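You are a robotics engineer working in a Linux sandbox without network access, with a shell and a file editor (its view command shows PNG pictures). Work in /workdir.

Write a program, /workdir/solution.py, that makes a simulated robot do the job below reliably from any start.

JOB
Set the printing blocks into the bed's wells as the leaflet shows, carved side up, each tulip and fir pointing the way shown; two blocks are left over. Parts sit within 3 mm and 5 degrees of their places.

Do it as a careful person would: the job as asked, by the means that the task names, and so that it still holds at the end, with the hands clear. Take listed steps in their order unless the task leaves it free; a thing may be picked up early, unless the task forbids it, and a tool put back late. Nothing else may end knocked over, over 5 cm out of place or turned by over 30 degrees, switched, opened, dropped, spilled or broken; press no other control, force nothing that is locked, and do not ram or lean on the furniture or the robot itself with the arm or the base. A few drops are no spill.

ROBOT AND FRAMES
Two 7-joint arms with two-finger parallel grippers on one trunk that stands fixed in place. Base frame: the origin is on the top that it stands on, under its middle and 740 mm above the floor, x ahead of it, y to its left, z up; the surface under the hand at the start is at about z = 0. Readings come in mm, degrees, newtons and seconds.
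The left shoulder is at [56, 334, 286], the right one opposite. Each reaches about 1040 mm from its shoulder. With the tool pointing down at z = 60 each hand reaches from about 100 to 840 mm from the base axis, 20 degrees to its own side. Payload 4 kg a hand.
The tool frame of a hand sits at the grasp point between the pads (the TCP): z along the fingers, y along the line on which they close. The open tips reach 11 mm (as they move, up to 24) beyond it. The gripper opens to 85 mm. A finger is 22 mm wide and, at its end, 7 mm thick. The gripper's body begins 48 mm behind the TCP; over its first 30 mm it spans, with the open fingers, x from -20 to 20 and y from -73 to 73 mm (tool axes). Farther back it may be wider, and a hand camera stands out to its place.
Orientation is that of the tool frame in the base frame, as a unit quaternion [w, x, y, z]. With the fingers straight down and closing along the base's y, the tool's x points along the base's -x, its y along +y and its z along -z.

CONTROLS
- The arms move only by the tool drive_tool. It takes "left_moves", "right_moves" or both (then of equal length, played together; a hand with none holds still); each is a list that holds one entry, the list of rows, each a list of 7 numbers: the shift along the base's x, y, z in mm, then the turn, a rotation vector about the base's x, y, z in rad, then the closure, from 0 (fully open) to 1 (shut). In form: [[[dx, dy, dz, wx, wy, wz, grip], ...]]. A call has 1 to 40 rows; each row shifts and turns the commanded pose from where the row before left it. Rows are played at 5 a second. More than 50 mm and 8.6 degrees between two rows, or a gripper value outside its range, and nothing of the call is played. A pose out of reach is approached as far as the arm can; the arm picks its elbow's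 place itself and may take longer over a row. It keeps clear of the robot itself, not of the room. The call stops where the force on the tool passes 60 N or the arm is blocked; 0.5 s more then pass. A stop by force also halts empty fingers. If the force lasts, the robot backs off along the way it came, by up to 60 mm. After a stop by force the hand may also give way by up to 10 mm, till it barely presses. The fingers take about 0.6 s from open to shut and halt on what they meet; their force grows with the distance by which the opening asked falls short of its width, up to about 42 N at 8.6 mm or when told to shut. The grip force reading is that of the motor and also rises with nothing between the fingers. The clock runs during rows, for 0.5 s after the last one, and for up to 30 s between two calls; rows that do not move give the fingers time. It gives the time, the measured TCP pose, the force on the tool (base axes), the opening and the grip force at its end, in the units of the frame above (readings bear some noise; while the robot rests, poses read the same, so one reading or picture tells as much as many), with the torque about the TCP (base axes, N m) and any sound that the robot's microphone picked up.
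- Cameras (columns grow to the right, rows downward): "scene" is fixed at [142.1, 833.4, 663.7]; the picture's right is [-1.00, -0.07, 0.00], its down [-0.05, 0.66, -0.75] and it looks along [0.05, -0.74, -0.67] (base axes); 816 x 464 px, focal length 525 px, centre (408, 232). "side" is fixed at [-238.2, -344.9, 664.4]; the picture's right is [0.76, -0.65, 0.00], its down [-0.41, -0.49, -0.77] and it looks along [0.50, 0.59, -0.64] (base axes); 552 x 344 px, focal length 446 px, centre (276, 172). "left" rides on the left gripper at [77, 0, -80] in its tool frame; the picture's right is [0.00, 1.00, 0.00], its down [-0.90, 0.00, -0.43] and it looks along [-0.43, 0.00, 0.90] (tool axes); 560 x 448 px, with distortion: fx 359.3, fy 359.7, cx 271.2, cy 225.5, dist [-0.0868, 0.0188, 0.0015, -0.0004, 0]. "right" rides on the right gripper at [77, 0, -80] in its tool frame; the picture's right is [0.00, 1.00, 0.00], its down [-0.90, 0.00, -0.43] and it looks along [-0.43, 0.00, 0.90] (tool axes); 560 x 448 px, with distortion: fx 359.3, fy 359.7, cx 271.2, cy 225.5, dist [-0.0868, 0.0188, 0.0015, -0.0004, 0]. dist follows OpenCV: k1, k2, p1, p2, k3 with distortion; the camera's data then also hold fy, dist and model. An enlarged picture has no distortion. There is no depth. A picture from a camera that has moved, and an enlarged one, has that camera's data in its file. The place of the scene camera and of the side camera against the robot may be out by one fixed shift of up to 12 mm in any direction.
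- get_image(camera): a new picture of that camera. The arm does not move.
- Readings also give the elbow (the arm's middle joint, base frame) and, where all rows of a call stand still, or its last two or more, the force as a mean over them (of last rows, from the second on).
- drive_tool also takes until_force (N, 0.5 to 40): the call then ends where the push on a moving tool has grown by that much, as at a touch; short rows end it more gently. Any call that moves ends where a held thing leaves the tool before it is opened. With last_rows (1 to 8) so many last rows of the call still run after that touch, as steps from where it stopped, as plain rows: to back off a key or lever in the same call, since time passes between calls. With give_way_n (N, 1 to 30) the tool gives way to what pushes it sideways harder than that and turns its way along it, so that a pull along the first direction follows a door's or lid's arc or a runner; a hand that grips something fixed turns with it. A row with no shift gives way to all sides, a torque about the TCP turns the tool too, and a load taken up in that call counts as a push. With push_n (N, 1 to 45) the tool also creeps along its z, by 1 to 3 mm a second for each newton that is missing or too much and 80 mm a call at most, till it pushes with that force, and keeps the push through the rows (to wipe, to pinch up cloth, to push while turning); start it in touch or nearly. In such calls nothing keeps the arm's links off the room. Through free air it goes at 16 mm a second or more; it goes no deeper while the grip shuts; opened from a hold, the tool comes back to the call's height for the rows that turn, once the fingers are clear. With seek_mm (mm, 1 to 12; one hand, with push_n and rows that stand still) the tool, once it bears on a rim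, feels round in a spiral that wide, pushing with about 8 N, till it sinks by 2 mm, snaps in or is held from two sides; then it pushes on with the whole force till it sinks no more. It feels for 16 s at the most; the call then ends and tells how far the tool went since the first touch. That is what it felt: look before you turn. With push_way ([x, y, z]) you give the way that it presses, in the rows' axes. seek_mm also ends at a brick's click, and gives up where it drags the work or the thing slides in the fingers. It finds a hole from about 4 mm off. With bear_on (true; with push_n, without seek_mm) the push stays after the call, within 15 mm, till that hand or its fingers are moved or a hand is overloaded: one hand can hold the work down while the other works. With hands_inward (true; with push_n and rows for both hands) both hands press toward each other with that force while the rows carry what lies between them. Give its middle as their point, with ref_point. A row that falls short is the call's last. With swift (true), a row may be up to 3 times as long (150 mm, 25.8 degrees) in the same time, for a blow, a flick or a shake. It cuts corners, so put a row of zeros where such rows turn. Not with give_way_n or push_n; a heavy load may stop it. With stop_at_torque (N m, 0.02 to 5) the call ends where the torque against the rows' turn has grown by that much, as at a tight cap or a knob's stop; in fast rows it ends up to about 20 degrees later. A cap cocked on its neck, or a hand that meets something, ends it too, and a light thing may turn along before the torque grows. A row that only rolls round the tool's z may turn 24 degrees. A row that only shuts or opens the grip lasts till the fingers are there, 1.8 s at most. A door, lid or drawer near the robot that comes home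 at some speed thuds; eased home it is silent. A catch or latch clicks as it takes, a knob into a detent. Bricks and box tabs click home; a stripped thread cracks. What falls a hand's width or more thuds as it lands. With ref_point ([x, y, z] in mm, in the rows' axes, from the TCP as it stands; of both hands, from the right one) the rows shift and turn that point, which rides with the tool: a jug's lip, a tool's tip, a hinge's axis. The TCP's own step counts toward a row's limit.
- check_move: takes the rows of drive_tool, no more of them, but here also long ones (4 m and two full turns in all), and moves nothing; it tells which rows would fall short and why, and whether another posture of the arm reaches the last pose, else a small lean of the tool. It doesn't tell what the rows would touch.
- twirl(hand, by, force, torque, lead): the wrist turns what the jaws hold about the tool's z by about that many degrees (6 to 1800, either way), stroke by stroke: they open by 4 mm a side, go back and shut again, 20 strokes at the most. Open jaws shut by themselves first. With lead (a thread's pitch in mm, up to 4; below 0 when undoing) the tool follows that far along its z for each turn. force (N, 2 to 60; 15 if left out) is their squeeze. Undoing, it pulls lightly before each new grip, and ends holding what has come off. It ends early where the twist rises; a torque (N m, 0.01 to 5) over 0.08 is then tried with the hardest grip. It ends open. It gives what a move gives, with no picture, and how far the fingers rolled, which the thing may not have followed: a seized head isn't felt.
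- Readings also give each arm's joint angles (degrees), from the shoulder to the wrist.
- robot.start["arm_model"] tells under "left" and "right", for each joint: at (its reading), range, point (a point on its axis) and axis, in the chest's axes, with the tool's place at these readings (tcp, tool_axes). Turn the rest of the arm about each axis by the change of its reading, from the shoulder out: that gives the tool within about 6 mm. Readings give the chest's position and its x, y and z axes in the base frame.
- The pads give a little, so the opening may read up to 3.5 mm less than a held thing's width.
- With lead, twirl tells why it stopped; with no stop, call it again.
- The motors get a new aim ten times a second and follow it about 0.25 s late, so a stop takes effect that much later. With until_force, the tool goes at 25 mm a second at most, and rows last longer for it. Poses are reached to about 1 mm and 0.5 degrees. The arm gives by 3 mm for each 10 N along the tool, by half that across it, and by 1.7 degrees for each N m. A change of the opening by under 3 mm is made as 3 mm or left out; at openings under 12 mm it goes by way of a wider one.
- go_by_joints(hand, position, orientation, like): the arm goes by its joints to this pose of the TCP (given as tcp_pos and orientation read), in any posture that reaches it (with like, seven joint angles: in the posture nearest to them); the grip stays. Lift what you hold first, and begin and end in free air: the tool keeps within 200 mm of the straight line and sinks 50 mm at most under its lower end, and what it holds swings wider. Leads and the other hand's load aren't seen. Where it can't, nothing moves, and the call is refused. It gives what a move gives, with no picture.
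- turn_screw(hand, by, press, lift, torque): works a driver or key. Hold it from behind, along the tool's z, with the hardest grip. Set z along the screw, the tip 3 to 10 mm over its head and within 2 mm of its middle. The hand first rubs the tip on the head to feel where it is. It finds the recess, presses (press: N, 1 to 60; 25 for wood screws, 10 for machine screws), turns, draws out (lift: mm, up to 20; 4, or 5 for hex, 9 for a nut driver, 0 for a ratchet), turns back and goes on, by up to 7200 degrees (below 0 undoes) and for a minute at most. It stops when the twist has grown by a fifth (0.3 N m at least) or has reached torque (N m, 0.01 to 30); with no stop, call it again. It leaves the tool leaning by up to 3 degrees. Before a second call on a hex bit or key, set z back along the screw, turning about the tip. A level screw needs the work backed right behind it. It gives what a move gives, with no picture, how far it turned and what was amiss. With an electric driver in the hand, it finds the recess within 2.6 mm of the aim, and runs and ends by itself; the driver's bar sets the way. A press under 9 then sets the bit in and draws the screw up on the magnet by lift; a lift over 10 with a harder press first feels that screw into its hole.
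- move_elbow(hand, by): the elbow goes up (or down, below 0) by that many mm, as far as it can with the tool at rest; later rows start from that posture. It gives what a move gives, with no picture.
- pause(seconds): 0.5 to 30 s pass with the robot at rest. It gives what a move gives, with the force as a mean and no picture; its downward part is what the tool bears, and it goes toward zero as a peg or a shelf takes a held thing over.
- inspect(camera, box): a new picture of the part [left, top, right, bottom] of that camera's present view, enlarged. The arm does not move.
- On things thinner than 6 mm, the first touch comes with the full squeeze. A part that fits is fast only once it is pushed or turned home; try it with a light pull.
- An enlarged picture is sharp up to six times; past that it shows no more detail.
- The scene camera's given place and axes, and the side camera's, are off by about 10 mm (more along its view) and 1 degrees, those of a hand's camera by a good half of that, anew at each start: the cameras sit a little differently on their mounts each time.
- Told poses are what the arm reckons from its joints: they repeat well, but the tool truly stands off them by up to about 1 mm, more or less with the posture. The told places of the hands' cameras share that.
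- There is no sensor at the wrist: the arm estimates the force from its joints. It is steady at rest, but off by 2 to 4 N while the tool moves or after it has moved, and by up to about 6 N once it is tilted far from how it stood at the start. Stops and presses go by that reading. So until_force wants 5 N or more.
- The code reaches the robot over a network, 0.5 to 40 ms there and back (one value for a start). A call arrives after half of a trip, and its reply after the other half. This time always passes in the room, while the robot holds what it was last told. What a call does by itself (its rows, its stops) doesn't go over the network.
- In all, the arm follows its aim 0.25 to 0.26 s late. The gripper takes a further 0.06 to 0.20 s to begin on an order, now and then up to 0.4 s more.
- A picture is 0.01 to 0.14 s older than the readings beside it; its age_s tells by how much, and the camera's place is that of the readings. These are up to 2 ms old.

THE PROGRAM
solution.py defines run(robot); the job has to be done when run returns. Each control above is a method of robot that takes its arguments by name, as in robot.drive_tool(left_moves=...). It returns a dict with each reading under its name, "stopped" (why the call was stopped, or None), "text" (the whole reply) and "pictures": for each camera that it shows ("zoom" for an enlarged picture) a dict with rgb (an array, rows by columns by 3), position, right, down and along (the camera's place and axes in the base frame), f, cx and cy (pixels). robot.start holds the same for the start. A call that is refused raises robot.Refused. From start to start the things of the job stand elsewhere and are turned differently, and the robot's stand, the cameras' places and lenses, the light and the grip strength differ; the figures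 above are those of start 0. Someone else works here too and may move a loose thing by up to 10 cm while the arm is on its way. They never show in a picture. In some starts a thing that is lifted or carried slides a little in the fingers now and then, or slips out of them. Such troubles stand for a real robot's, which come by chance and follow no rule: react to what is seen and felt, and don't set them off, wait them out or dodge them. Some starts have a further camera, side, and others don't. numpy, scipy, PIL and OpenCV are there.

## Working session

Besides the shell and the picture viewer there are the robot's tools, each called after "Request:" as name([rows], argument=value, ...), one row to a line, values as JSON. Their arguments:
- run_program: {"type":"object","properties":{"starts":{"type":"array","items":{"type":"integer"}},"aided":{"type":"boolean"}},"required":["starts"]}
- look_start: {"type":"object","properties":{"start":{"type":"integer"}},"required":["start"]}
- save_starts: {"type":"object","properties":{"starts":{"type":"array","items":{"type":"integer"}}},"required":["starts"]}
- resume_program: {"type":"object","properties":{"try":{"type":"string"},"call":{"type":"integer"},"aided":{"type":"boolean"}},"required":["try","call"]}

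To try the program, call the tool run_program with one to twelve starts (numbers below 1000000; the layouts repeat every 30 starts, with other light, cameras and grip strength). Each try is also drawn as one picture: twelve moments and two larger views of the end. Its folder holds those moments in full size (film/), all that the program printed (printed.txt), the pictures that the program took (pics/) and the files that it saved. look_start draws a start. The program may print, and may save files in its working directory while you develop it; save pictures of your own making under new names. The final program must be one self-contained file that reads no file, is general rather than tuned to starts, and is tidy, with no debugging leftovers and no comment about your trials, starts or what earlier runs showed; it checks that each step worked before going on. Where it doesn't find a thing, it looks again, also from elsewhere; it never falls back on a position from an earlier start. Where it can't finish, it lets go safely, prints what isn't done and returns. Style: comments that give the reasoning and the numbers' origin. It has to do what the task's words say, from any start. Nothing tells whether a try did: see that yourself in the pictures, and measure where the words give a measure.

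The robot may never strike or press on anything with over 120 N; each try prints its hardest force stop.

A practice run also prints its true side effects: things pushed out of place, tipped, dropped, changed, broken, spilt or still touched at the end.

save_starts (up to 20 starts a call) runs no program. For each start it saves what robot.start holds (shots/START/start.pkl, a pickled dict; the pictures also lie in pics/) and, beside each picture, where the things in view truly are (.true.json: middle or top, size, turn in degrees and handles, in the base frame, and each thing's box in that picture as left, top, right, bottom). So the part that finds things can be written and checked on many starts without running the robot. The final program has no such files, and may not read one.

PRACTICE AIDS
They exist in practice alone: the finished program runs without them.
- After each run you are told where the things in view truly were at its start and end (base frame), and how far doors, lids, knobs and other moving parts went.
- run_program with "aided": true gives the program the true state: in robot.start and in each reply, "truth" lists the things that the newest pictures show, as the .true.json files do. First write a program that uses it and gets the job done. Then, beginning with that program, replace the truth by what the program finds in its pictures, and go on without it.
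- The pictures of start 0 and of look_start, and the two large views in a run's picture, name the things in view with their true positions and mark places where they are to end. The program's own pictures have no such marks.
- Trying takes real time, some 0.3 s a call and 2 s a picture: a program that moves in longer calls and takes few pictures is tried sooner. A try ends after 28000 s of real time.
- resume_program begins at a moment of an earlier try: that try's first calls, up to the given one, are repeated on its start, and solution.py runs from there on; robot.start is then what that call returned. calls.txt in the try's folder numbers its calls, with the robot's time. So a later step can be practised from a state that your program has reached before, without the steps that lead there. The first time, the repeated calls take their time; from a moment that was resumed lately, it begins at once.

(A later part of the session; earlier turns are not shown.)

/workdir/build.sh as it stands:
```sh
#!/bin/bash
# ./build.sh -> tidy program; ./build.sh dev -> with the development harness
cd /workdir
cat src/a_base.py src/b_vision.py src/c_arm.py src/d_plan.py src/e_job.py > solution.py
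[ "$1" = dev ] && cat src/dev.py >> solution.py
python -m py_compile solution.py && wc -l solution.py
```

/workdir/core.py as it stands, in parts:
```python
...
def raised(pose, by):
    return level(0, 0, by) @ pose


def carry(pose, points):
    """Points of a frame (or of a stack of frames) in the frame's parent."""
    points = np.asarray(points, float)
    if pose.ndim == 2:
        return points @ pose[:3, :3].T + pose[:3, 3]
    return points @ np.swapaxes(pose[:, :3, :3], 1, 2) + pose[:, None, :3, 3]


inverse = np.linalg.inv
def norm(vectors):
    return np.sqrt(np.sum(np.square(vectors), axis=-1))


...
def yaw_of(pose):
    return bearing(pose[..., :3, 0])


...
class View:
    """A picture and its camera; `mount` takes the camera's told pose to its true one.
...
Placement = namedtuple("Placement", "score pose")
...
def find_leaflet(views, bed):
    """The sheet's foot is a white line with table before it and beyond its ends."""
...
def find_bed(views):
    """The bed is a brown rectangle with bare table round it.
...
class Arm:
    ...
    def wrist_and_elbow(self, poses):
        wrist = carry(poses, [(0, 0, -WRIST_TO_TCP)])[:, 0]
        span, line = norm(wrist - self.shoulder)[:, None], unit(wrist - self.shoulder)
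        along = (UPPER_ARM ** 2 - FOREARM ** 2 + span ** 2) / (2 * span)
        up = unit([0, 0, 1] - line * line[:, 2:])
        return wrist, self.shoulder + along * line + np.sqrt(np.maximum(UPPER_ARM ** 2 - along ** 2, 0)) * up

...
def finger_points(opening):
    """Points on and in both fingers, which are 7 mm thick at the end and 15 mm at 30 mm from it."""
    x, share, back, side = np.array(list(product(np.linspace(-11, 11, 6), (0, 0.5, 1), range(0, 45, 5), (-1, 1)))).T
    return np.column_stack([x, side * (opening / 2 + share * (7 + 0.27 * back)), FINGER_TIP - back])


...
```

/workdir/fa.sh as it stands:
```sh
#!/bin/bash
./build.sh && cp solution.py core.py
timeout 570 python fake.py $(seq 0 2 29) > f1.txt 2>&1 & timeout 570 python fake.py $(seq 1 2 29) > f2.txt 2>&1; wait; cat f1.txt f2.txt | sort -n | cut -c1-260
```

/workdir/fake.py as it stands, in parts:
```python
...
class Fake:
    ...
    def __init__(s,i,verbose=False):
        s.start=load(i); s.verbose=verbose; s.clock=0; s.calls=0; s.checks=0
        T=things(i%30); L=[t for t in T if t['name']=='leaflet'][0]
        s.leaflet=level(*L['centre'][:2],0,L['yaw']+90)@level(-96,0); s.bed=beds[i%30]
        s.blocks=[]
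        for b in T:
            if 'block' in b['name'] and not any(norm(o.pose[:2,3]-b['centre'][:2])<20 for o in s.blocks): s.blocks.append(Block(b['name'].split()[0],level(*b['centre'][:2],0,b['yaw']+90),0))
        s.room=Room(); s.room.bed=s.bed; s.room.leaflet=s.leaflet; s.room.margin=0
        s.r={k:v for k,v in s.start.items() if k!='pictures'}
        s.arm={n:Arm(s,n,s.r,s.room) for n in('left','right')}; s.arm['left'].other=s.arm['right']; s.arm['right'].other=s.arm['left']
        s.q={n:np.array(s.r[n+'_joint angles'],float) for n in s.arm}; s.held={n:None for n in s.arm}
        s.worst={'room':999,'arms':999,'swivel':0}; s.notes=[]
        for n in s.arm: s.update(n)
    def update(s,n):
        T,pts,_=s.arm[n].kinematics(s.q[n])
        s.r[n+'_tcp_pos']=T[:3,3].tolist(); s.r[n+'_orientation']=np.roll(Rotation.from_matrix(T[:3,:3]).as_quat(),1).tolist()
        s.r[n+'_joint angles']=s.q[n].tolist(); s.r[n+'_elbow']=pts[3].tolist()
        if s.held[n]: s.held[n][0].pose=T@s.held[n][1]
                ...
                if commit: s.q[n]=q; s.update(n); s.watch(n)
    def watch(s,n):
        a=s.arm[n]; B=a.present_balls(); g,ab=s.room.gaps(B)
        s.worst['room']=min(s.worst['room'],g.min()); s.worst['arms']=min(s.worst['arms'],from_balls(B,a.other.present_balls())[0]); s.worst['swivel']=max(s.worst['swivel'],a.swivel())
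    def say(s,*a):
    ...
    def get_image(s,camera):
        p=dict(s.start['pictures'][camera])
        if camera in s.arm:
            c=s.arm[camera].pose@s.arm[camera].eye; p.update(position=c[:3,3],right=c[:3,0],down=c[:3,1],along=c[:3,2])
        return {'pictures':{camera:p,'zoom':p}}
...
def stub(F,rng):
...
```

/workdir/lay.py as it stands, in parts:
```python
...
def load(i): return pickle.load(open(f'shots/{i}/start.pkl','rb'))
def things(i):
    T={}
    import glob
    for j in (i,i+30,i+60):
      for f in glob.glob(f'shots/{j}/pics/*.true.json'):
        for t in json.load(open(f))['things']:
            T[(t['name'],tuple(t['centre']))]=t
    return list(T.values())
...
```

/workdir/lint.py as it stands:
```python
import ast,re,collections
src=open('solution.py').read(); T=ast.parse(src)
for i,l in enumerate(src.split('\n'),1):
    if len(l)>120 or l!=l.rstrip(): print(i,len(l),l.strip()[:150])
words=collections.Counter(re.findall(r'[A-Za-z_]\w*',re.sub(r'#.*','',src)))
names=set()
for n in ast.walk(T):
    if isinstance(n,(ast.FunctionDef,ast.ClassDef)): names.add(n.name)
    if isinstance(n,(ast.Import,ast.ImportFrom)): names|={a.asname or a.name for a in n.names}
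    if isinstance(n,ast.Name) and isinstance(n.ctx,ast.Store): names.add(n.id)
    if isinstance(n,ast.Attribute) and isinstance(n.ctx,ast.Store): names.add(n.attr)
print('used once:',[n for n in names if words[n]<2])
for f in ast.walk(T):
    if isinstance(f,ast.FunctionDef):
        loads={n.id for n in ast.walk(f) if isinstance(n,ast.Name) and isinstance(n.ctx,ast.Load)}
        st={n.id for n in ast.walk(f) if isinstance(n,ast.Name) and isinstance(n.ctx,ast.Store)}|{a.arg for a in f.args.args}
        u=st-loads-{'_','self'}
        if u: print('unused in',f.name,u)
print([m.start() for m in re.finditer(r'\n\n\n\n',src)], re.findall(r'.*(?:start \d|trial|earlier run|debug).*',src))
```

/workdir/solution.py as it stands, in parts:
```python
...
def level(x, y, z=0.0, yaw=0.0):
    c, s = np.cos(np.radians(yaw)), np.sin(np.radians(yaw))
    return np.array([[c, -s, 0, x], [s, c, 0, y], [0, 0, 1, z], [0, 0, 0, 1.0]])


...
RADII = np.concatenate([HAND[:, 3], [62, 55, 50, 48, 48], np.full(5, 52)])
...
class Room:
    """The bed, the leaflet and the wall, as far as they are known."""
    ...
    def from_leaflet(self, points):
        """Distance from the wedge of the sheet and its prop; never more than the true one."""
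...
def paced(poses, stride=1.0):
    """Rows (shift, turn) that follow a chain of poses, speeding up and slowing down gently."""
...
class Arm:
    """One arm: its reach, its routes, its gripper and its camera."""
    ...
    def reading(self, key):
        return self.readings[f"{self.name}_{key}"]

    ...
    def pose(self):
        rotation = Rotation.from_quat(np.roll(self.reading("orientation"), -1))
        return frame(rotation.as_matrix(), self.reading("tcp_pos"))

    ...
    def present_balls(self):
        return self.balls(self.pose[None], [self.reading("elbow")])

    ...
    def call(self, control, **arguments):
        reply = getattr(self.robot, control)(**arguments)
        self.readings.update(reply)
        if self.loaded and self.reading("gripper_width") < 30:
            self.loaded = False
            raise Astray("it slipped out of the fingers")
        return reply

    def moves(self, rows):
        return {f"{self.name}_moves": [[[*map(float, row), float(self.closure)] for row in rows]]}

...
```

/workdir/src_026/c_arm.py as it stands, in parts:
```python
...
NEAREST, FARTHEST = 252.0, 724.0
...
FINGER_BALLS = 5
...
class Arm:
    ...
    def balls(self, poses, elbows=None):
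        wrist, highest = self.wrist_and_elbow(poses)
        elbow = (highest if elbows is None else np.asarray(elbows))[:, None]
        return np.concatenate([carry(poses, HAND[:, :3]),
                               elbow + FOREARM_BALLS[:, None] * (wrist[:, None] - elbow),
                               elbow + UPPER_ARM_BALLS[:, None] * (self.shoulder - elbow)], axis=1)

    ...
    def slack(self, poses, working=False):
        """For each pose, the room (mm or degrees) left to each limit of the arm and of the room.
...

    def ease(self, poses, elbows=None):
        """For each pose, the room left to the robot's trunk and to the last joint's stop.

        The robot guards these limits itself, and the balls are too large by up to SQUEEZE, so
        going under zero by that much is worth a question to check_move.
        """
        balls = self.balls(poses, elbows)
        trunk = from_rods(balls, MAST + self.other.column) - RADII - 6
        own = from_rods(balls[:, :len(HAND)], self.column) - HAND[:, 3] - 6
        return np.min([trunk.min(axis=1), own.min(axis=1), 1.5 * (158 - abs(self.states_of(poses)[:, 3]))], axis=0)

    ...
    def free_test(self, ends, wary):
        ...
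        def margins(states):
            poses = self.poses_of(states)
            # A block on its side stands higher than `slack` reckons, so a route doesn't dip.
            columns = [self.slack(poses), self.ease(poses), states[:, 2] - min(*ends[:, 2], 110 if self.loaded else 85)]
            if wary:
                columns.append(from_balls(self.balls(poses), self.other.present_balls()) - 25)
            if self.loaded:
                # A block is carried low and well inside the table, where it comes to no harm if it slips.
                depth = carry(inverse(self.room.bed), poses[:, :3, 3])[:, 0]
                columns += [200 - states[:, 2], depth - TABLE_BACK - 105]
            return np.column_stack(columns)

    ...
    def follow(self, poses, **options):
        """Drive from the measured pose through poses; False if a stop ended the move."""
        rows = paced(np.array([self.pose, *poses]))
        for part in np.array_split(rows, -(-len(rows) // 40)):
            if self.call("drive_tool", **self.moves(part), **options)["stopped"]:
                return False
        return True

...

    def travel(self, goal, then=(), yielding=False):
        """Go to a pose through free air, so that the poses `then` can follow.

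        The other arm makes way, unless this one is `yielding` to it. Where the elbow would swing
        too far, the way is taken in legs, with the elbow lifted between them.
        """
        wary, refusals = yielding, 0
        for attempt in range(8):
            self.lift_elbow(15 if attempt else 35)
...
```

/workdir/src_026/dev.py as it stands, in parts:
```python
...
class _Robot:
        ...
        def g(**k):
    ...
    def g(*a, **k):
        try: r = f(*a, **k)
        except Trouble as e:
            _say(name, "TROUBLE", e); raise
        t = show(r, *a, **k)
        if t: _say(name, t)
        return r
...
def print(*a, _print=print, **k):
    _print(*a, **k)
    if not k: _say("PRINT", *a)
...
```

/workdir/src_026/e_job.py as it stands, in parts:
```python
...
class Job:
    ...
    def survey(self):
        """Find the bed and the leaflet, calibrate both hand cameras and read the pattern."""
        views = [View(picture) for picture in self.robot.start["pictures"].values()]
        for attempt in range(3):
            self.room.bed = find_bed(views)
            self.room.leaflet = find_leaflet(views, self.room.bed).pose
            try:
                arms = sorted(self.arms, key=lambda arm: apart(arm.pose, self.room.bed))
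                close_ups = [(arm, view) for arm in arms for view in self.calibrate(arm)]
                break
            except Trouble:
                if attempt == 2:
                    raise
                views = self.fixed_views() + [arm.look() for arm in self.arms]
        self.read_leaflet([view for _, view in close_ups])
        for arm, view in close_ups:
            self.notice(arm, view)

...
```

View /workdir/runs/029_start868/film.png

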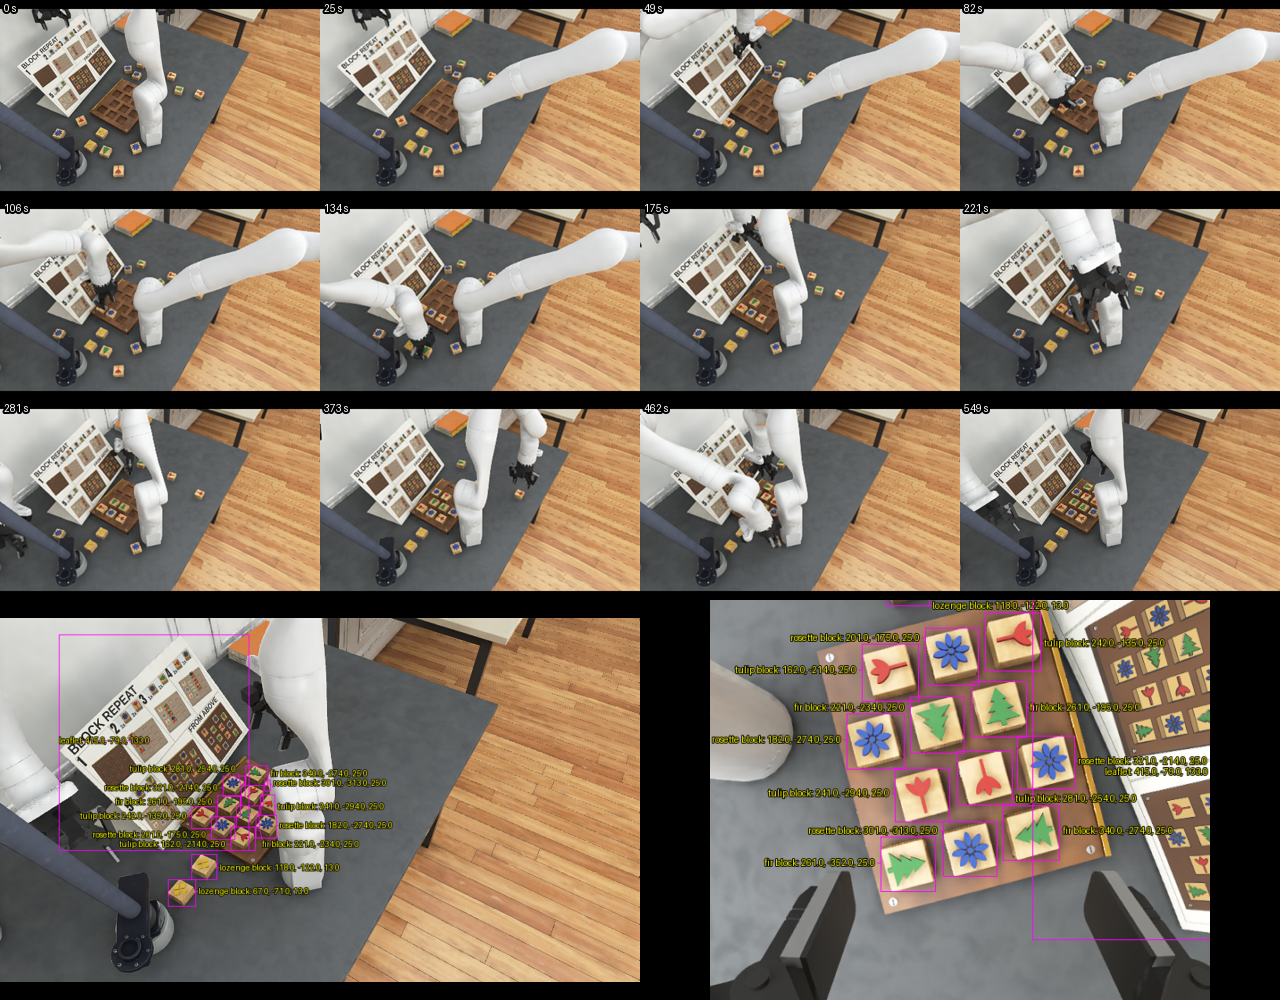

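```bash
cd /workdir && ls runs/029_start868 runs/029_start868/film; ls runs/029_start868/pics | head -40 | tr '\n' ' '; cat runs/029_start868/printed.txt; head -60 runs/029_start868/calls.txt | cut -c1-150
```

```text
runs/029_start868:
calls.txt
film
film.png
pics
printed.txt
solution.py

runs/029_start868/film:
00_0s.png
01_25s.png
02_49s.png
03_82s.png
04_106s.png
05_134s.png
06_175s.png
07_221s.png
08_281s.png
09_373s.png
10_462s.png
11_549s.png
000_left.json 000_left.png 000_right.json 000_right.png 000_scene.json 000_scene.png 000_side.json 000_side.png 004_right.json 004_right.png 007_right.json 007_right.png 011_right.json 011_right.png 014_right.json 014_right.png 021_left.json 021_left.png 025_left.json 025_left.png 028_left.json 028_left.png 032_left.json 032_left.png 036_left.json 036_left.png 037_zoom.json 037_zoom.png 040_left.json 040_left.png 041_zoom.json 041_zoom.png 044_left.json 044_left.png 045_zoom.json 045_zoom.png 049_left.json 049_left.png 057_left.json 057_left.png Looking for the rosette block, as it slipped out of the fingers.
Looking for the fir block, as it slipped out of the fingers.
Trying another way, as the left arm found no way.
Looking for the tulip block, as it slipped out of the fingers.
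Trying another way, as the left arm found no way.
All twelve blocks sit in their wells.
1 1.4 s check_move
2 6.7 s drive_tool
3 6.7 s get_image
4 6.9 s check_move
5 9.7 s drive_tool
6 9.7 s get_image
7 9.8 s check_move
8 13.3 s drive_tool
9 13.3 s get_image
10 13.4 s check_move
11 17.3 s drive_tool
12 17.3 s get_image
13 18.5 s check_move
14 25.2 s drive_tool
15 25.2 s check_move
16 28.0 s drive_tool
17 28.1 s get_image
18 28.1 s check_move
19 31.2 s drive_tool
20 31.2 s get_image
21 31.3 s check_move
22 33.6 s drive_tool
23 33.6 s get_image
24 33.7 s check_move
25 36.6 s drive_tool
26 36.6 s get_image
27 37.7 s check_move
28 42.2 s drive_tool
29 42.2 s get_image
30 42.5 s inspect
31 42.9 s check_move
32 44.3 s drive_tool
33 44.3 s get_image
34 44.7 s inspect
35 45.1 s check_move
36 46.8 s drive_tool
37 46.8 s get_image
38 47.1 s inspect
39 48.8 s check_move
40 51.2 s drive_tool
41 51.2 s get_image
42 54.7 s drive_tool
43 56.3 s drive_tool
44 57.6 s drive_tool
45 57.7 s check_move
46 63.4 s drive_tool
47 63.4 s get_image
48 65.3 s drive_tool
49 66.4 s drive_tool
50 67.5 s drive_tool
51 68.9 s drive_tool
52 70.2 s drive_tool
53 70.2 s get_image
54 70.6 s check_move
55 73.7 s drive_tool
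56 73.7 s get_image
57 77.3 s drive_tool
58 78.9 s drive_tool
59 80.2 s drive_tool
60 80.2 s check_move
```

```bash
cd /workdir && python - <<'EOF'
import cv2, numpy as np, json
d='runs/029_start868/pics/'
names=['014_right','021_left','025_left','028_left','032_left','036_left','040_left','044_left','049_left']
ims=[]
for n in names:
    im=cv2.resize(cv2.imread(d+n+'.png'),(420,336)); cv2.putText(im,n,(5,20),0,0.7,(0,255,255),2); ims.append(im)
    j=json.load(open(d+n+'.json')); print(n,np.round(j['position']))
cv2.imwrite('v/a.png',np.vstack([np.hstack(ims[i:i+3]) for i in (0,3,6)]))
EOF
```

```text
014_right [ 319. -237.  290.]
021_left [ 157. -216.  278.]
025_left [ 175. -181.  288.]
028_left [ 296. -387.  277.]
032_left [ 343. -268.  290.]
036_left [ 444. -187.  307.]
040_left [ 477. -152.  386.]
044_left [ 378. -269.  250.]
049_left [ 133. -125.  184.]
```

View /workdir/v/a.png

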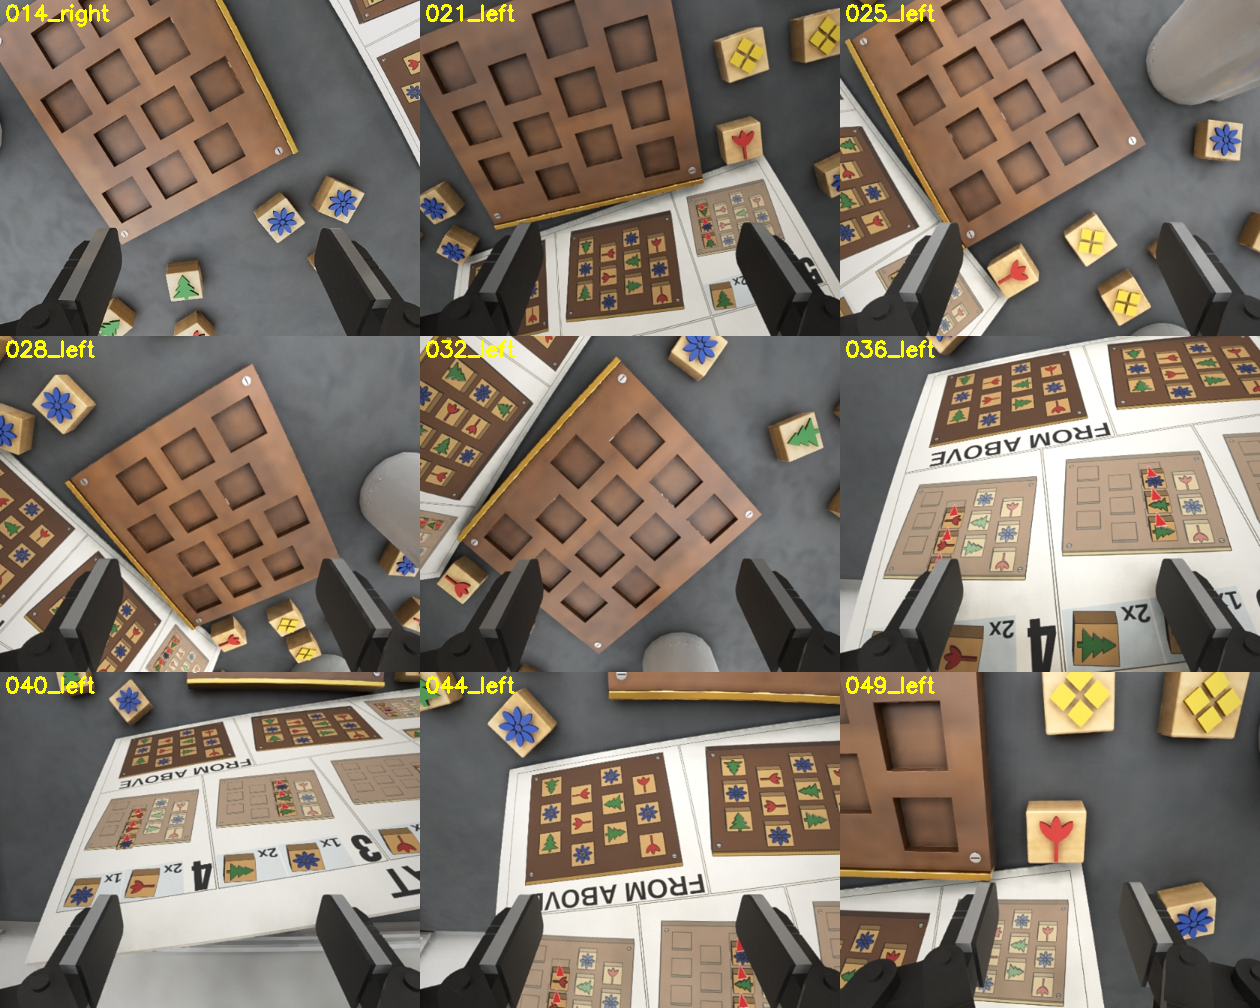

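```bash
cd /workdir && cp solution.py solution_029.py; cat > src/exp3.py <<'EOF'


# ======== what moved the leaflet ========
_follow = Arm.follow
def _stepwise(arm, poses, **options):
    if arm.name != "left": return _follow(arm, poses, **options)
    rows = paced(np.array([arm.pose, *poses]))
    room = Room(); room.bed = arm.room.bed
    for row in [np.zeros(6), *rows]:
        r = arm.call("drive_tool", **arm.moves([row]))
        t = [t for t in arm.robot.get_image(camera="scene")["truth"] if t["name"] == "leaflet"][0]
        room.leaflet = level(*t["centre"][:2], 0, t["yaw"] + 90) @ level(-96, 0)
        gap = (room.from_leaflet(arm.present_balls()) - RADII)[0]
        print("tcp", arm.pose[:3, 3].round(), "F", np.round(arm.reading("ft_force")), "leaflet", t["centre"], t["yaw"], t["tilt"], "gap %.0f ball %d" % (gap.min(), gap.argmin()))
    raise SystemError
Arm.follow = _stepwise
EOF
./build.sh dev && cat src/exp3.py >> solution.py && python -m py_compile solution.py
```

```text
2074 solution.py
```

Request:
run_program(starts=[868], aided=true)

```text
start 868: the program ran to its end; ended at 36 s after 39 calls; force stops 0; side effects: none; picture: runs/030_start868/film.png
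truly, at the start (base frame, mm): tulip block middle [226.0, -609.0, 13.0], turned 135.0 degrees; rosette block middle [482.0, -294.0, 13.0], turned 83.0 degrees; tulip block middle [204.0, -37.0, 13.0], turned 108.0 degrees; fir block middle [274.0, -518.0, 13.0], turned -30.0 degrees; fir block middle [509.0, -371.0, 13.0], turned 144.0 degrees; rosette block middle [426.0, -331.0, 13.0], turned 55.0 degrees; rosette block middle [13.0, -254.0, 13.0], turned 99.0 degrees; tulip block middle [377.0, -509.0, 13.0], turned -37.0 degrees; tulip block middle [-68.0, -171.0, 13.0], turned 80.0 degrees; fir block middle [346.0, -437.0, 13.0], turned 23.0 degrees; rosette block middle [157.0, 58.0, 13.0], turned 150.0 degrees; fir block middle [27.0, -130.0, 13.0], turned 56.0 degrees; leaflet middle [470.0, -32.0, 133.0], turned -38.0 degrees
truly, at the end (base frame, mm): tulip block middle [226.0, -609.0, 13.0], turned 135.0 degrees; rosette block middle [482.0, -294.0, 13.0], turned 83.0 degrees; tulip block middle [187.0, -66.0, 13.0], turned 131.0 degrees; fir block middle [274.0, -518.0, 13.0], turned -30.0 degrees; fir block middle [509.0, -371.0, 13.0], turned 144.0 degrees; rosette block middle [426.0, -331.0, 13.0], turned 55.0 degrees; rosette block middle [13.0, -254.0, 13.0], turned 99.0 degrees; tulip block middle [377.0, -509.0, 13.0], turned -37.0 degrees; tulip block middle [-68.0, -171.0, 13.0], turned 80.0 degrees; fir block middle [346.0, -437.0, 13.0], turned 23.0 degrees; rosette block middle [157.0, 58.0, 13.0], turned 150.0 degrees; fir block middle [27.0, -130.0, 13.0], turned 56.0 degrees; lozenge block middle [118.0, -122.0, 13.0], turned 140.0 degrees; leaflet middle [412.0, -85.0, 133.0], turned -36.0 degrees; lozenge block middle [67.0,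 -71.0, 13.0], turned 136.0 degrees
tcp [543. -11. 287.] F [ 0. -0.  0.] leaflet [470.0, -32.0, 133.0] -38.0 0 gap -12 ball 0
tcp [534. -21. 284.] F [2. 3. 1.] leaflet [470.0, -32.0, 133.0] -38.0 0 gap -10 ball 0
tcp [515. -39. 278.] F [ 1.  1. -2.] leaflet [470.0, -32.0, 133.0] -38.0 0 gap -0 ball 1
tcp [485. -63. 275.] F [ 5.  6. 12.] leaflet [443.0, -56.0, 133.0] -37.0 0 gap 1 ball 1
tcp [455. -86. 272.] F [ 6.  6. 20.] leaflet [412.0, -85.0, 133.0] -36.0 0 gap -4 ball 1
tcp [ 416. -110.  249.] F [ 2. -0.  1.] leaflet [412.0, -85.0, 133.0] -36.0 0 gap 23 ball 1
tcp [ 379. -129.  239.] F [2. 1. 0.] leaflet [412.0, -85.0, 133.0] -36.0 0 gap 50 ball 1
tcp [ 342. -145.  228.] F [1. 1. 2.] leaflet [412.0, -85.0, 133.0] -36.0 0 gap 76 ball 1
tcp [ 304. -158.  218.] F [-0.  1.  0.] leaflet [412.0, -85.0, 133.0] -36.0 0 gap 101 ball 1
tcp [ 264. -169.  207.] F [1. 2. 2.] leaflet [412.0, -85.0, 133.0] -36.0 0 gap 124 ball 1
tcp [ 238. -174.  200.] F [-1.  1.  0.] leaflet [412.0, -85.0, 133.0] -36.0 0 gap 139 ball 1
tcp [ 225. -176.  196.] F [ 1. -0. -0.] leaflet [412.0, -85.0, 133.0] -36.0 0 gap 146 ball 1
time cap
sim 36 s, real 60 s, calls 39, pics 16
```

```bash
cd /workdir && ./build.sh && cp solution.py core.py && cat lay.py | head -30 && cat > t43.py <<'EOF'
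import os, numpy as np
from core import *
from lay import load, things
import pickle
beds=pickle.load(open('beds.pkl','rb')); beds[12]=level(392,246,0,-45)
class R: pass
out=[]
for s in sorted(int(d) for d in os.listdir('shots')):
    r=R(); r.start=load(s)
    L=[t for t in things(s%30) if t['name']=='leaflet'][0]
    room=Room(); room.bed=beds[s%30]; room.leaflet=level(*L['centre'][:2],0,L['yaw']+90)@level(-96,0)
    for n in('left','right'):
        a=Arm(r,n,dict(r.start),room); B=a.present_balls(); g=(room.from_leaflet(B)-RADII)[0]
        if g.min()<80: out.append((s%30,s,n,a.pose[:3,3].round().tolist(),round(g.min()),int(g.argmin()), round(norm(a.wrist_and_elbow(a.pose[None])[0][0]-a.shoulder))))
for o in sorted(out): print(*o)
EOF
python t43.py
```

```text
1955 solution.py
import pickle,cv2,numpy as np,json
def load(i): return pickle.load(open(f'shots/{i}/start.pkl','rb'))
def things(i):
    T={}
    import glob
    for j in (i,i+30,i+60):
      for f in glob.glob(f'shots/{j}/pics/*.true.json'):
        for t in json.load(open(f))['things']:
            T[(t['name'],tuple(t['centre']))]=t
    return list(T.values())
if __name__=='__main__':
  ims=[]
  S=0.26
  for i in range(30):
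    im=np.full((250,370,3),255,np.uint8)
    def px(p): return (int(185-p[1]*S),int(215-p[0]*S))
    for c,r in (((60,330),48),((60,-330),48),((0,0),45)):
        cv2.circle(im,px(c),int(r*S),(0,0,0),1)
    for t in things(i):
        a=np.radians(t['yaw']);R=np.array([[np.cos(a),-np.sin(a)],[np.sin(a),np.cos(a)]])
        q=[px(np.array(t['centre'][:2])+R@(np.array(k)*np.array(t['size'][:2])/2)) for k in ((1,1),(1,-1),(-1,-1),(-1,1))]
        col={'tul':(0,0,255),'ros':(255,0,0),'fir':(0,160,0),'loz':(0,200,220)}.get(t['name'][:3])
        if col: cv2.fillPoly(im,[np.array(q)],col)
        else: cv2.polylines(im,[np.array(q)],True,(100,100,100))
    cv2.putText(im,str(i),(5,20),0,0.7,(0,0,0),2);cv2.rectangle(im,(0,0),(369,249),(0,0,0))
    ims.append(im)
  cv2.imwrite('v/lay.png',np.vstack([np.hstack(ims[k:k+5]) for k in range(0,30,5)]))
  for i in range(30):
    B=[t for t in things(i) if 'block' in t['name']]
    P=np.array([t['centre'][:2] for t in B])
0 1050 right [536.0, -88.0, 279.0] 30 0 614
2 2 left [537.0, 87.0, 255.0] 35 0 603
2 32 left [543.0, -13.0, 313.0] 62 0 682
2 1022 left [542.0, 37.0, 342.0] 76 0 672
2 1052 left [542.0, 42.0, 340.0] 75 0 669
2 1082 left [543.0, 15.0, 320.0] 65 0 671
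5 1025 left [585.0, 40.0, 259.0] 12 0 663
5 1055 left [537.0, 85.0, 308.0] 78 0 630
10 1000 left [544.0, -1.0, 352.0] 53 0 696
10 1030 left [543.0, -4.0, 301.0] 24 1 671
10 1060 left [540.0, -58.0, 337.0] 65 1 715
13 1003 right [497.0, -220.0, 279.0] 60 0 543
13 1063 right [525.0, -253.0, 270.0] 43 1 556
14 14 left [496.0, 222.0, 243.0] 61 2 521
15 1035 left [538.0, 77.0, 294.0] 74 0 628
16 16 left [535.0, 91.0, 264.0] 71 0 605
19 1009 left [542.0, -44.0, 299.0] 75 1 690
20 20 left [538.0, -67.0, 318.0] 77 1 709
20 1010 left [543.0, -10.0, 306.0] 29 1 677
20 1040 left [376.0, -4.0, 243.0] 76 1 532
20 1070 left [540.0, -57.0, 291.0] 57 1 693
22 1012 right [498.0, -217.0, 300.0] 77 0 556
24 24 left [544.0, -1.0, 317.0] 30 1 678
24 1044 left [535.0, -95.0, 263.0] 64 1 699
28 28 left [543.0, -8.0, 322.0] 23 0 683
28 1018 left [541.0, -49.0, 296.0] 8 1 691
28 1048 left [538.0, -72.0, 305.0] 23 1 706
29 1049 left [537.0, 85.0, 304.0] 77 0 629
```

```bash
cd /workdir && python - <<'EOF'
p='src/c_arm.py'
s=open(p).read()
s=s.replace('''    def ease(self, poses, elbows=None):''','''    def leeway(self, poses):
        """For each pose, the room left to the leaflet with open fingers, which stand 12 mm out of their balls."""
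        return (self.room.from_leaflet(self.balls(poses)) - RADII).min(axis=1) - self.room.margin - 12

    def ease(self, poses, elbows=None):''')
s=s.replace('''            columns = [self.slack(poses), self.ease(poses), states[:, 2] - min(*ends[:, 2], 110 if self.loaded else 85)]
''','''            columns = [self.slack(poses), self.leeway(poses), self.ease(poses),
                       states[:, 2] - min(*ends[:, 2], 110 if self.loaded else 85)]
''')
s=s.replace('''    def travel(self, goal, then=(), yielding=False):''','''    def rise_clear(self):
        """Lift a hand that stands close to the leaflet straight up: any other way may hook its top edge."""
        poses = np.array([raised(self.pose, by) for by in range(0, 160, 10)])
        poses = poses[norm(self.wrist_and_elbow(poses)[0] - self.shoulder) < FARTHEST]
        if len(poses) > 1 and (index := np.minimum(self.leeway(poses), 0).argmax()):
            self.follow([poses[index]])

    def travel(self, goal, then=(), yielding=False):''')
open(p,'w').write(s)
p='src/e_job.py'
s=open(p).read()
s=s.replace('''            self.room.leaflet = find_leaflet(views, self.room.bed).pose
            try:
                arms = sorted(''','''            self.room.leaflet = find_leaflet(views, self.room.bed).pose
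            for arm in self.arms:
                arm.rise_clear()
            try:
                arms = sorted(''')
open(p,'w').write(s)

p='fake.py'
s=open(p).read()
s=s.replace("s.worst={'room':999,","s.worst={'leaf':999,'room':999,")
s=s.replace("        s.worst['room']=min(","        s.worst['leaf']=min(s.worst['leaf'],s.leaf(n)-min(s.leaf0[n]-40,0)*0); s.worst['room']=min(")
s=s.replace("    def watch(s,n):","""    def leaf(s,n):
        a=s.arm[n]; w=s.r[n+'_gripper_width']; P=finger_points(round(w))-[0,0,11*(w>70)]
        return min(s.room.from_leaflet(carry(a.pose,P)).min(),(s.room.from_leaflet(a.present_balls())-RADII)[0,FINGER_BALLS:].min())
    def watch(s,n):""")
s=s.replace("        for n in s.arm: s.update(n)\n","        for n in s.arm: s.update(n)\n        s.leaf0={n:s.leaf(n) for n in s.arm}\n")
open(p,'w').write(s)
EOF
./build.sh && python lint.py && cp solution.py core.py && cat > t44.py <<'EOF'
# survey only, with the real first estimates of bed and leaflet
import sys, os, numpy as np, fake, core
from core import *
real=dict(bed=core.find_bed, leaf=core.find_leaflet, brass=core.brass_ahead, masks=View.__dict__['masks'], sample=View.sample)
ids=sorted(int(d) for d in os.listdir('shots'))[int(sys.argv[1])::2]
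extra=[(868,28)]
est={}
for i in ids:
    views=[View(p) for p in fake.load(i)['pictures'].values()]
    b=find_bed(views); est[i]=(b,find_leaflet(views,b).pose)
for i in ids:
    F=fake.Fake(i); fake.stub(F,np.random.default_rng(i))
    core.find_bed=lambda *a:est[i][0]
    core.find_leaflet=lambda v,b:Placement(1,est[i][1] if len(v)<6 else F.leaflet)
    job=Job(F)
    try: job.survey(); ok='ok'
    except Trouble as e: ok=str(e)
    err=(inverse(F.leaflet)@est[i][1])
    print(i,ok,'start %.0f worst %.0f err %.0f %.0f %.0f sim %.0f'%(min(F.leaf0.values()),F.worst['leaf'],*err[:2,3],yaw_of(err),F.clock),F.notes,flush=True)
EOF
(timeout 570 python t44.py 0 > g1.txt 2>&1 & timeout 570 python t44.py 1 > g2.txt 2>&1; wait); cat g1.txt g2.txt | wc -l; cat g1.txt g2.txt | grep -v " ok " ; cat g1.txt g2.txt | sort -k6 -n | head -24
```

```text
1969 solution.py
used once: []
[] []
140
1025 ok start 23 worst 28 err -4 -13 -1 sim 31 []
1018 ok start 20 worst 30 err 9 28 -2 sim 37 []
1030 ok start 25 worst 35 err -4 4 -2 sim 33 []
1045 ok start 227 worst 36 err 28 -5 -0 sim 30 []
1048 ok start 29 worst 37 err -2 -20 2 sim 43 []
1044 ok start 56 worst 39 err -1 -33 -1 sim 35 []
1010 ok start 30 worst 40 err 2 -4 -1 sim 35 []
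1050 ok start 35 worst 40 err 1 17 -2 sim 33 []
1019 ok start 105 worst 43 err 1 12 1 sim 29 []
1063 ok start 41 worst 43 err -2 8 1 sim 32 []
1065 ok start 173 worst 43 err 4 -11 1 sim 43 ['joints']
1004 ok start 128 worst 47 err -3 2 -1 sim 31 []
24 ok start 41 worst 47 err 2 -44 3 sim 38 []
2 ok start 44 worst 48 err 9 15 -1 sim 33 []
1049 ok start 87 worst 51 err -7 9 1 sim 29 []
1070 ok start 49 worst 51 err -4 17 3 sim 35 []
1087 ok start 170 worst 51 err -5 4 0 sim 31 []
1000 ok start 75 worst 52 err 4 2 0 sim 33 []
7 ok start 73 worst 52 err -9 -6 0 sim 31 []
1031 ok start 192 worst 53 err -2 -5 -3 sim 32 []
1074 ok start 141 worst 53 err -0 -1 1 sim 40 []
1079 ok start 132 worst 53 err 1 -6 -1 sim 30 []
1090 ok start 174 worst 55 err 2 -22 2 sim 32 []
14 ok start 55 worst 55 err 3 12 -1 sim 30 []
```

```bash
cd /workdir && ./fa.sh | cut -c1-170
```

```text
1969 solution.py
0 OK  sim 225 cpu 14 calls 123 checks 39 noway 0 {'leaf': 29, 'room': 29, 'arms': 60, 'swivel': 51} [] [] 0
1 OK  sim 214 cpu 12 calls 114 checks 41 noway 0 {'leaf': 56, 'room': 56, 'arms': 46, 'swivel': 41} [] [] 0
2 OK  sim 220 cpu 14 calls 114 checks 39 noway 0 {'leaf': 22, 'room': 1, 'arms': 31, 'swivel': 47} [] [] 0
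3 OK  sim 213 cpu 15 calls 114 checks 41 noway 1 {'leaf': 17, 'room': 1, 'arms': 48, 'swivel': 47} [] ['Trying another way, as the left arm found no way.'] 1
4 OK  sim 253 cpu 18 calls 126 checks 43 noway 0 {'leaf': 28, 'room': 9, 'arms': 61, 'swivel': 35} [] [] 0
5 OK  sim 219 cpu 14 calls 113 checks 39 noway 1 {'leaf': 37, 'room': -1, 'arms': 25, 'swivel': 33} [] ['Trying another way, as the right arm found no way.'] 1
6 OK  sim 250 cpu 18 calls 129 checks 45 noway 3 {'leaf': 64, 'room': 17, 'arms': 71, 'swivel': 58} [] [] 0
7 OK  sim 218 cpu 15 calls 118 checks 43 noway 2 {'leaf': 28, 'room': 30, 'arms': 23, 'swivel': 43} [] ['Trying another way, as the left arm found no way.', 'Trying anoth
8 OK  sim 219 cpu 14 calls 116 checks 41 noway 0 {'leaf': 59, 'room': 56, 'arms': 40, 'swivel': 45} [] [] 0
9 OK  sim 216 cpu 11 calls 116 checks 39 noway 0 {'leaf': 51, 'room': 35, 'arms': 40, 'swivel': 41} [] [] 0
10 OK  sim 249 cpu 14 calls 120 checks 44 noway 0 {'leaf': 21, 'room': 21, 'arms': 31, 'swivel': 51} [] [] 0
11 OK  sim 207 cpu 14 calls 114 checks 40 noway 0 {'leaf': 16, 'room': 13, 'arms': 60, 'swivel': 45} [] [] 0
12 OK  sim 192 cpu 11 calls 111 checks 37 noway 0 {'leaf': 47, 'room': 26, 'arms': 103, 'swivel': 42} [] [] 0
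13 OK  sim 212 cpu 11 calls 112 checks 38 noway 0 {'leaf': 33, 'room': 29, 'arms': 41, 'swivel': 39} [] [] 0
14 OK  sim 275 cpu 20 calls 132 checks 45 noway 0 {'leaf': 17, 'room': 17, 'arms': 67, 'swivel': 43} [] [] 0
15 OK  sim 197 cpu 13 calls 112 checks 38 noway 0 {'leaf': 27, 'room': 29, 'arms': 23, 'swivel': 45} [] [] 0
16 OK  sim 245 cpu 17 calls 127 checks 41 noway 0 {'leaf': 19, 'room': 26, 'arms': 23, 'swivel': 46} [] [] 0
17 OK  sim 254 cpu 19 calls 128 checks 45 noway 0 {'leaf': 19, 'room': 5, 'arms': 30, 'swivel': 42} [] [] 0
18 OK  sim 204 cpu 14 calls 114 checks 39 noway 0 {'leaf': 47, 'room': 46, 'arms': 37, 'swivel': 49} [] [] 0
19 OK  sim 239 cpu 19 calls 134 checks 44 noway 0 {'leaf': 21, 'room': 20, 'arms': 36, 'swivel': 41} [] [] 0
20 OK  sim 226 cpu 19 calls 121 checks 41 noway 0 {'leaf': 30, 'room': 9, 'arms': 62, 'swivel': 37} [] [] 0
21 OK  sim 226 cpu 17 calls 116 checks 42 noway 0 {'leaf': 50, 'room': 40, 'arms': 55, 'swivel': 45} [] [] 0
22 OK  sim 226 cpu 18 calls 122 checks 41 noway 0 {'leaf': 19, 'room': 0, 'arms': 35, 'swivel': 41} [] [] 0
23 OK  sim 257 cpu 23 calls 135 checks 46 noway 0 {'leaf': 14, 'room': 14, 'arms': 50, 'swivel': 57} [] [] 0
24 OK  sim 226 cpu 16 calls 118 checks 43 noway 1 {'leaf': 32, 'room': 12, 'arms': 50, 'swivel': 43} [] [] 0
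25 OK  sim 235 cpu 16 calls 115 checks 40 noway 0 {'leaf': 24, 'room': 8, 'arms': 29, 'swivel': 54} ['joints'] [] 0
26 OK  sim 204 cpu 15 calls 111 checks 37 noway 0 {'leaf': 20, 'room': 18, 'arms': 41, 'swivel': 49} [] [] 0
27 OK  sim 242 cpu 17 calls 119 checks 41 noway 1 {'leaf': 26, 'room': 28, 'arms': 76, 'swivel': 55} [] [] 0
28 OK  sim 248 cpu 20 calls 126 checks 45 noway 0 {'leaf': 37, 'room': 8, 'arms': 42, 'swivel': 45} [] [] 0
29 OK  sim 196 cpu 17 calls 113 checks 39 noway 1 {'leaf': 30, 'room': 12, 'arms': 32, 'swivel': 49} [] [] 0
```

```bash
cd /workdir && ./build.sh && python lint.py && cp solution.py solution_031.py && cp -r src src_031 && grep -c "harness" solution.py
```

```text
1969 solution.py
used once: []
[] []
0
```

Request:
run_program(starts=[868,1018,1025])

```text
start 868: the program ran to its end; ended at 364 s after 269 calls; force stops 0; side effects: none; picture: runs/031_start868/film.png
truly, at the start (base frame, mm): tulip block middle [226.0, -609.0, 13.0], turned 135.0 degrees; rosette block middle [482.0, -294.0, 13.0], turned 83.0 degrees; tulip block middle [204.0, -37.0, 13.0], turned 108.0 degrees; fir block middle [274.0, -518.0, 13.0], turned -30.0 degrees; fir block middle [509.0, -371.0, 13.0], turned 144.0 degrees; rosette block middle [426.0, -331.0, 13.0], turned 55.0 degrees; rosette block middle [13.0, -254.0, 13.0], turned 99.0 degrees; tulip block middle [377.0, -509.0, 13.0], turned -37.0 degrees; tulip block middle [-68.0, -171.0, 13.0], turned 80.0 degrees; fir block middle [346.0, -437.0, 13.0], turned 23.0 degrees; rosette block middle [157.0, 58.0, 13.0], turned 150.0 degrees; fir block middle [27.0, -130.0, 13.0], turned 56.0 degrees; leaflet middle [470.0, -32.0, 133.0], turned -38.0 degrees
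truly, at the end (base frame, mm): tulip block middle [241.0, -294.0, 25.0], turned 45.0 degrees; rosette block middle [320.0, -214.0, 25.0], turned 45.0 degrees; tulip block middle [242.0, -135.0, 25.0], turned -45.0 degrees; fir block middle [261.0, -352.0, 25.0], turned -45.0 degrees; fir block middle [340.0, -274.0, 25.0], turned 135.0 degrees; rosette block middle [182.0, -274.0, 25.0], turned 45.0 degrees; rosette block middle [301.0, -313.0, 25.0], turned 135.0 degrees; tulip block middle [281.0, -254.0, 25.0], turned -135.0 degrees; tulip block middle [162.0, -215.0, 25.0], turned 135.0 degrees; fir block middle [222.0, -234.0, 25.0], turned -135.0 degrees; rosette block middle [202.0, -175.0, 25.0], turned 135.0 degrees; fir block middle [261.0, -194.0, 25.0], turned 45.0 degrees; lozenge block middle [118.0, -122.0, 13.0], turned 140.0 degrees; lozenge block middle [67.0, -71.0, 13.0], turned 136.0 degrees; leaflet middle [470.0, -32.0, 133.0], turned -38.0 degrees
Looking for the rosette block, as the fingers missed it.
All twelve blocks sit in their wells.

start 1018: the program ran to its end; ended at 425 s after 280 calls; force stops 0; side effects: none; picture: runs/031_start1018/film.png
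truly, at the start (base frame, mm): tulip block middle [226.0, -609.0, 13.0], turned 135.0 degrees; rosette block middle [482.0, -294.0, 13.0], turned 83.0 degrees; tulip block middle [204.0, -37.0, 13.0], turned 108.0 degrees; fir block middle [274.0, -518.0, 13.0], turned -30.0 degrees; fir block middle [509.0, -371.0, 13.0], turned 144.0 degrees; rosette block middle [426.0, -331.0, 13.0], turned 55.0 degrees; rosette block middle [13.0, -254.0, 13.0], turned 99.0 degrees; tulip block middle [377.0, -509.0, 13.0], turned -37.0 degrees; tulip block middle [-68.0, -171.0, 13.0], turned 80.0 degrees; fir block middle [346.0, -437.0, 13.0], turned 23.0 degrees; rosette block middle [157.0, 58.0, 13.0], turned 150.0 degrees; fir block middle [27.0, -130.0, 13.0], turned 56.0 degrees; leaflet middle [470.0, -32.0, 133.0], turned -38.0 degrees
truly, at the end (base frame, mm): tulip block middle [281.0, -254.0, 25.0], turned -135.0 degrees; rosette block middle [320.0, -214.0, 25.0], turned 135.0 degrees; tulip block middle [241.0, -135.0, 25.0], turned -45.0 degrees; fir block middle [261.0, -353.0, 25.0], turned -45.0 degrees; fir block middle [222.0, -234.0, 25.0], turned -135.0 degrees; rosette block middle [182.0, -273.0, 25.0], turned 45.0 degrees; rosette block middle [301.0, -313.0, 25.0], turned 135.0 degrees; tulip block middle [241.0, -294.0, 25.0], turned 45.0 degrees; tulip block middle [162.0, -214.0, 25.0], turned 134.0 degrees; fir block middle [340.0, -274.0, 25.0], turned 135.0 degrees; rosette block middle [202.0, -175.0, 25.0], turned 134.0 degrees; fir block middle [261.0, -195.0, 25.0], turned 45.0 degrees; lozenge block middle [118.0, -122.0, 13.0], turned 140.0 degrees; lozenge block middle [67.0, -71.0, 13.0], turned 136.0 degrees; leaflet middle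 [470.0, -32.0, 133.0], turned -38.0 degrees; linen cop middle [163.0, 403.0, 75.0], turned 85.0 degrees
Looking for the fir block, as the fingers missed it.
Trying another way, as the left arm found no way.
Trying another way, as the left arm found no way.
Trying another way, as the left arm found no way.
Trying another way, as the left arm found no way.
Trying another way, as the left arm found no way.
Trying another way, as the left arm found no way.
Trying another way, as the left arm found no way.
Trying another way, as the left arm found no way.
Trying another way, as the left arm found no way.
Trying another way, as the left arm found no way.
Trying another way, as the left arm found no way.
Trying another way, as the left arm found no way.
Trying another way, as the left arm found no way.
All twelve blocks sit in their wells.

start 1025: the program ran to its end; ended at 346 s after 251 calls; force stops 0; side effects: none; picture: runs/031_start1025/film.png
truly, at the start (base frame, mm): tulip block middle [295.0, -262.0, 13.0], turned -106.0 degrees; rosette block middle [390.0, -130.0, 13.0], turned -6.0 degrees; tulip block middle [390.0, 225.0, 13.0], turned -71.0 degrees; fir block middle [136.0, -173.0, 13.0], turned -84.0 degrees; fir block middle [421.0, -207.0, 13.0], turned 77.0 degrees; rosette block middle [312.0, -130.0, 13.0], turned -8.0 degrees; rosette block middle [153.0, 246.0, 13.0], turned 48.0 degrees; tulip block middle [359.0, -211.0, 13.0], turned 91.0 degrees; tulip block middle [171.0, 402.0, 13.0], turned -82.0 degrees; fir block middle [204.0, -163.0, 13.0], turned 4.0 degrees; rosette block middle [367.0, 352.0, 13.0], turned 45.0 degrees; fir block middle [147.0, 172.0, 13.0], turned 111.0 degrees; leaflet middle [575.0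, 118.0, 133.0], turned -89.0 degrees; sample ledger middle [660.0, -508.0, 30.0], turned -94.0 degrees; sample ledger middle [660.0, -515.0, 10.0], turned -94.0 degrees; lozenge block middle [297.0, 230.0, 13.0], turned 95.0 degrees
truly, at the end (base frame, mm): tulip block middle [319.0, 22.0, 25.0], turned -180.0 degrees; rosette block middle [235.0, 78.0, 25.0], turned 0.0 degrees; tulip block middle [375.0, 134.0, 25.0], turned -90.0 degrees; fir block middle [235.0, -34.0, 25.0], turned -90.0 degrees; fir block middle [291.0, 78.0, 25.0], turned -180.0 degrees; rosette block middle [319.0, 134.0, 25.0], turned 0.0 degrees; rosette block middle [291.0, -34.0, 25.0], turned 90.0 degrees; tulip block middle [263.0, 134.0, 25.0], turned 90.0 degrees; tulip block middle [263.0, 22.0, 25.0], turned 0.0 degrees; fir block middle [347.0, -34.0, 25.0], turned 90.0 degrees; rosette block middle [375.0, 22.0, 25.0], turned 0.0 degrees; fir block middle [347.0, 78.0, 25.0], turned 0.0 degrees; lozenge block middle [297.0, 230.0, 13.0], turned 95.0 degrees; lozenge block middle [297.0, 302.0, 13.0], turned 91.0 degrees; leaflet middle [575.0, 118.0, 133.0], turned -89.0 degrees
Trying another way, as the right arm found no way.
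Trying another way, as the right arm found no way.
Trying another way, as the right arm found no way.
All twelve blocks sit in their wells.
```

```bash
cd /workdir && ./build.sh dev
```

```text
2088 solution.py
```

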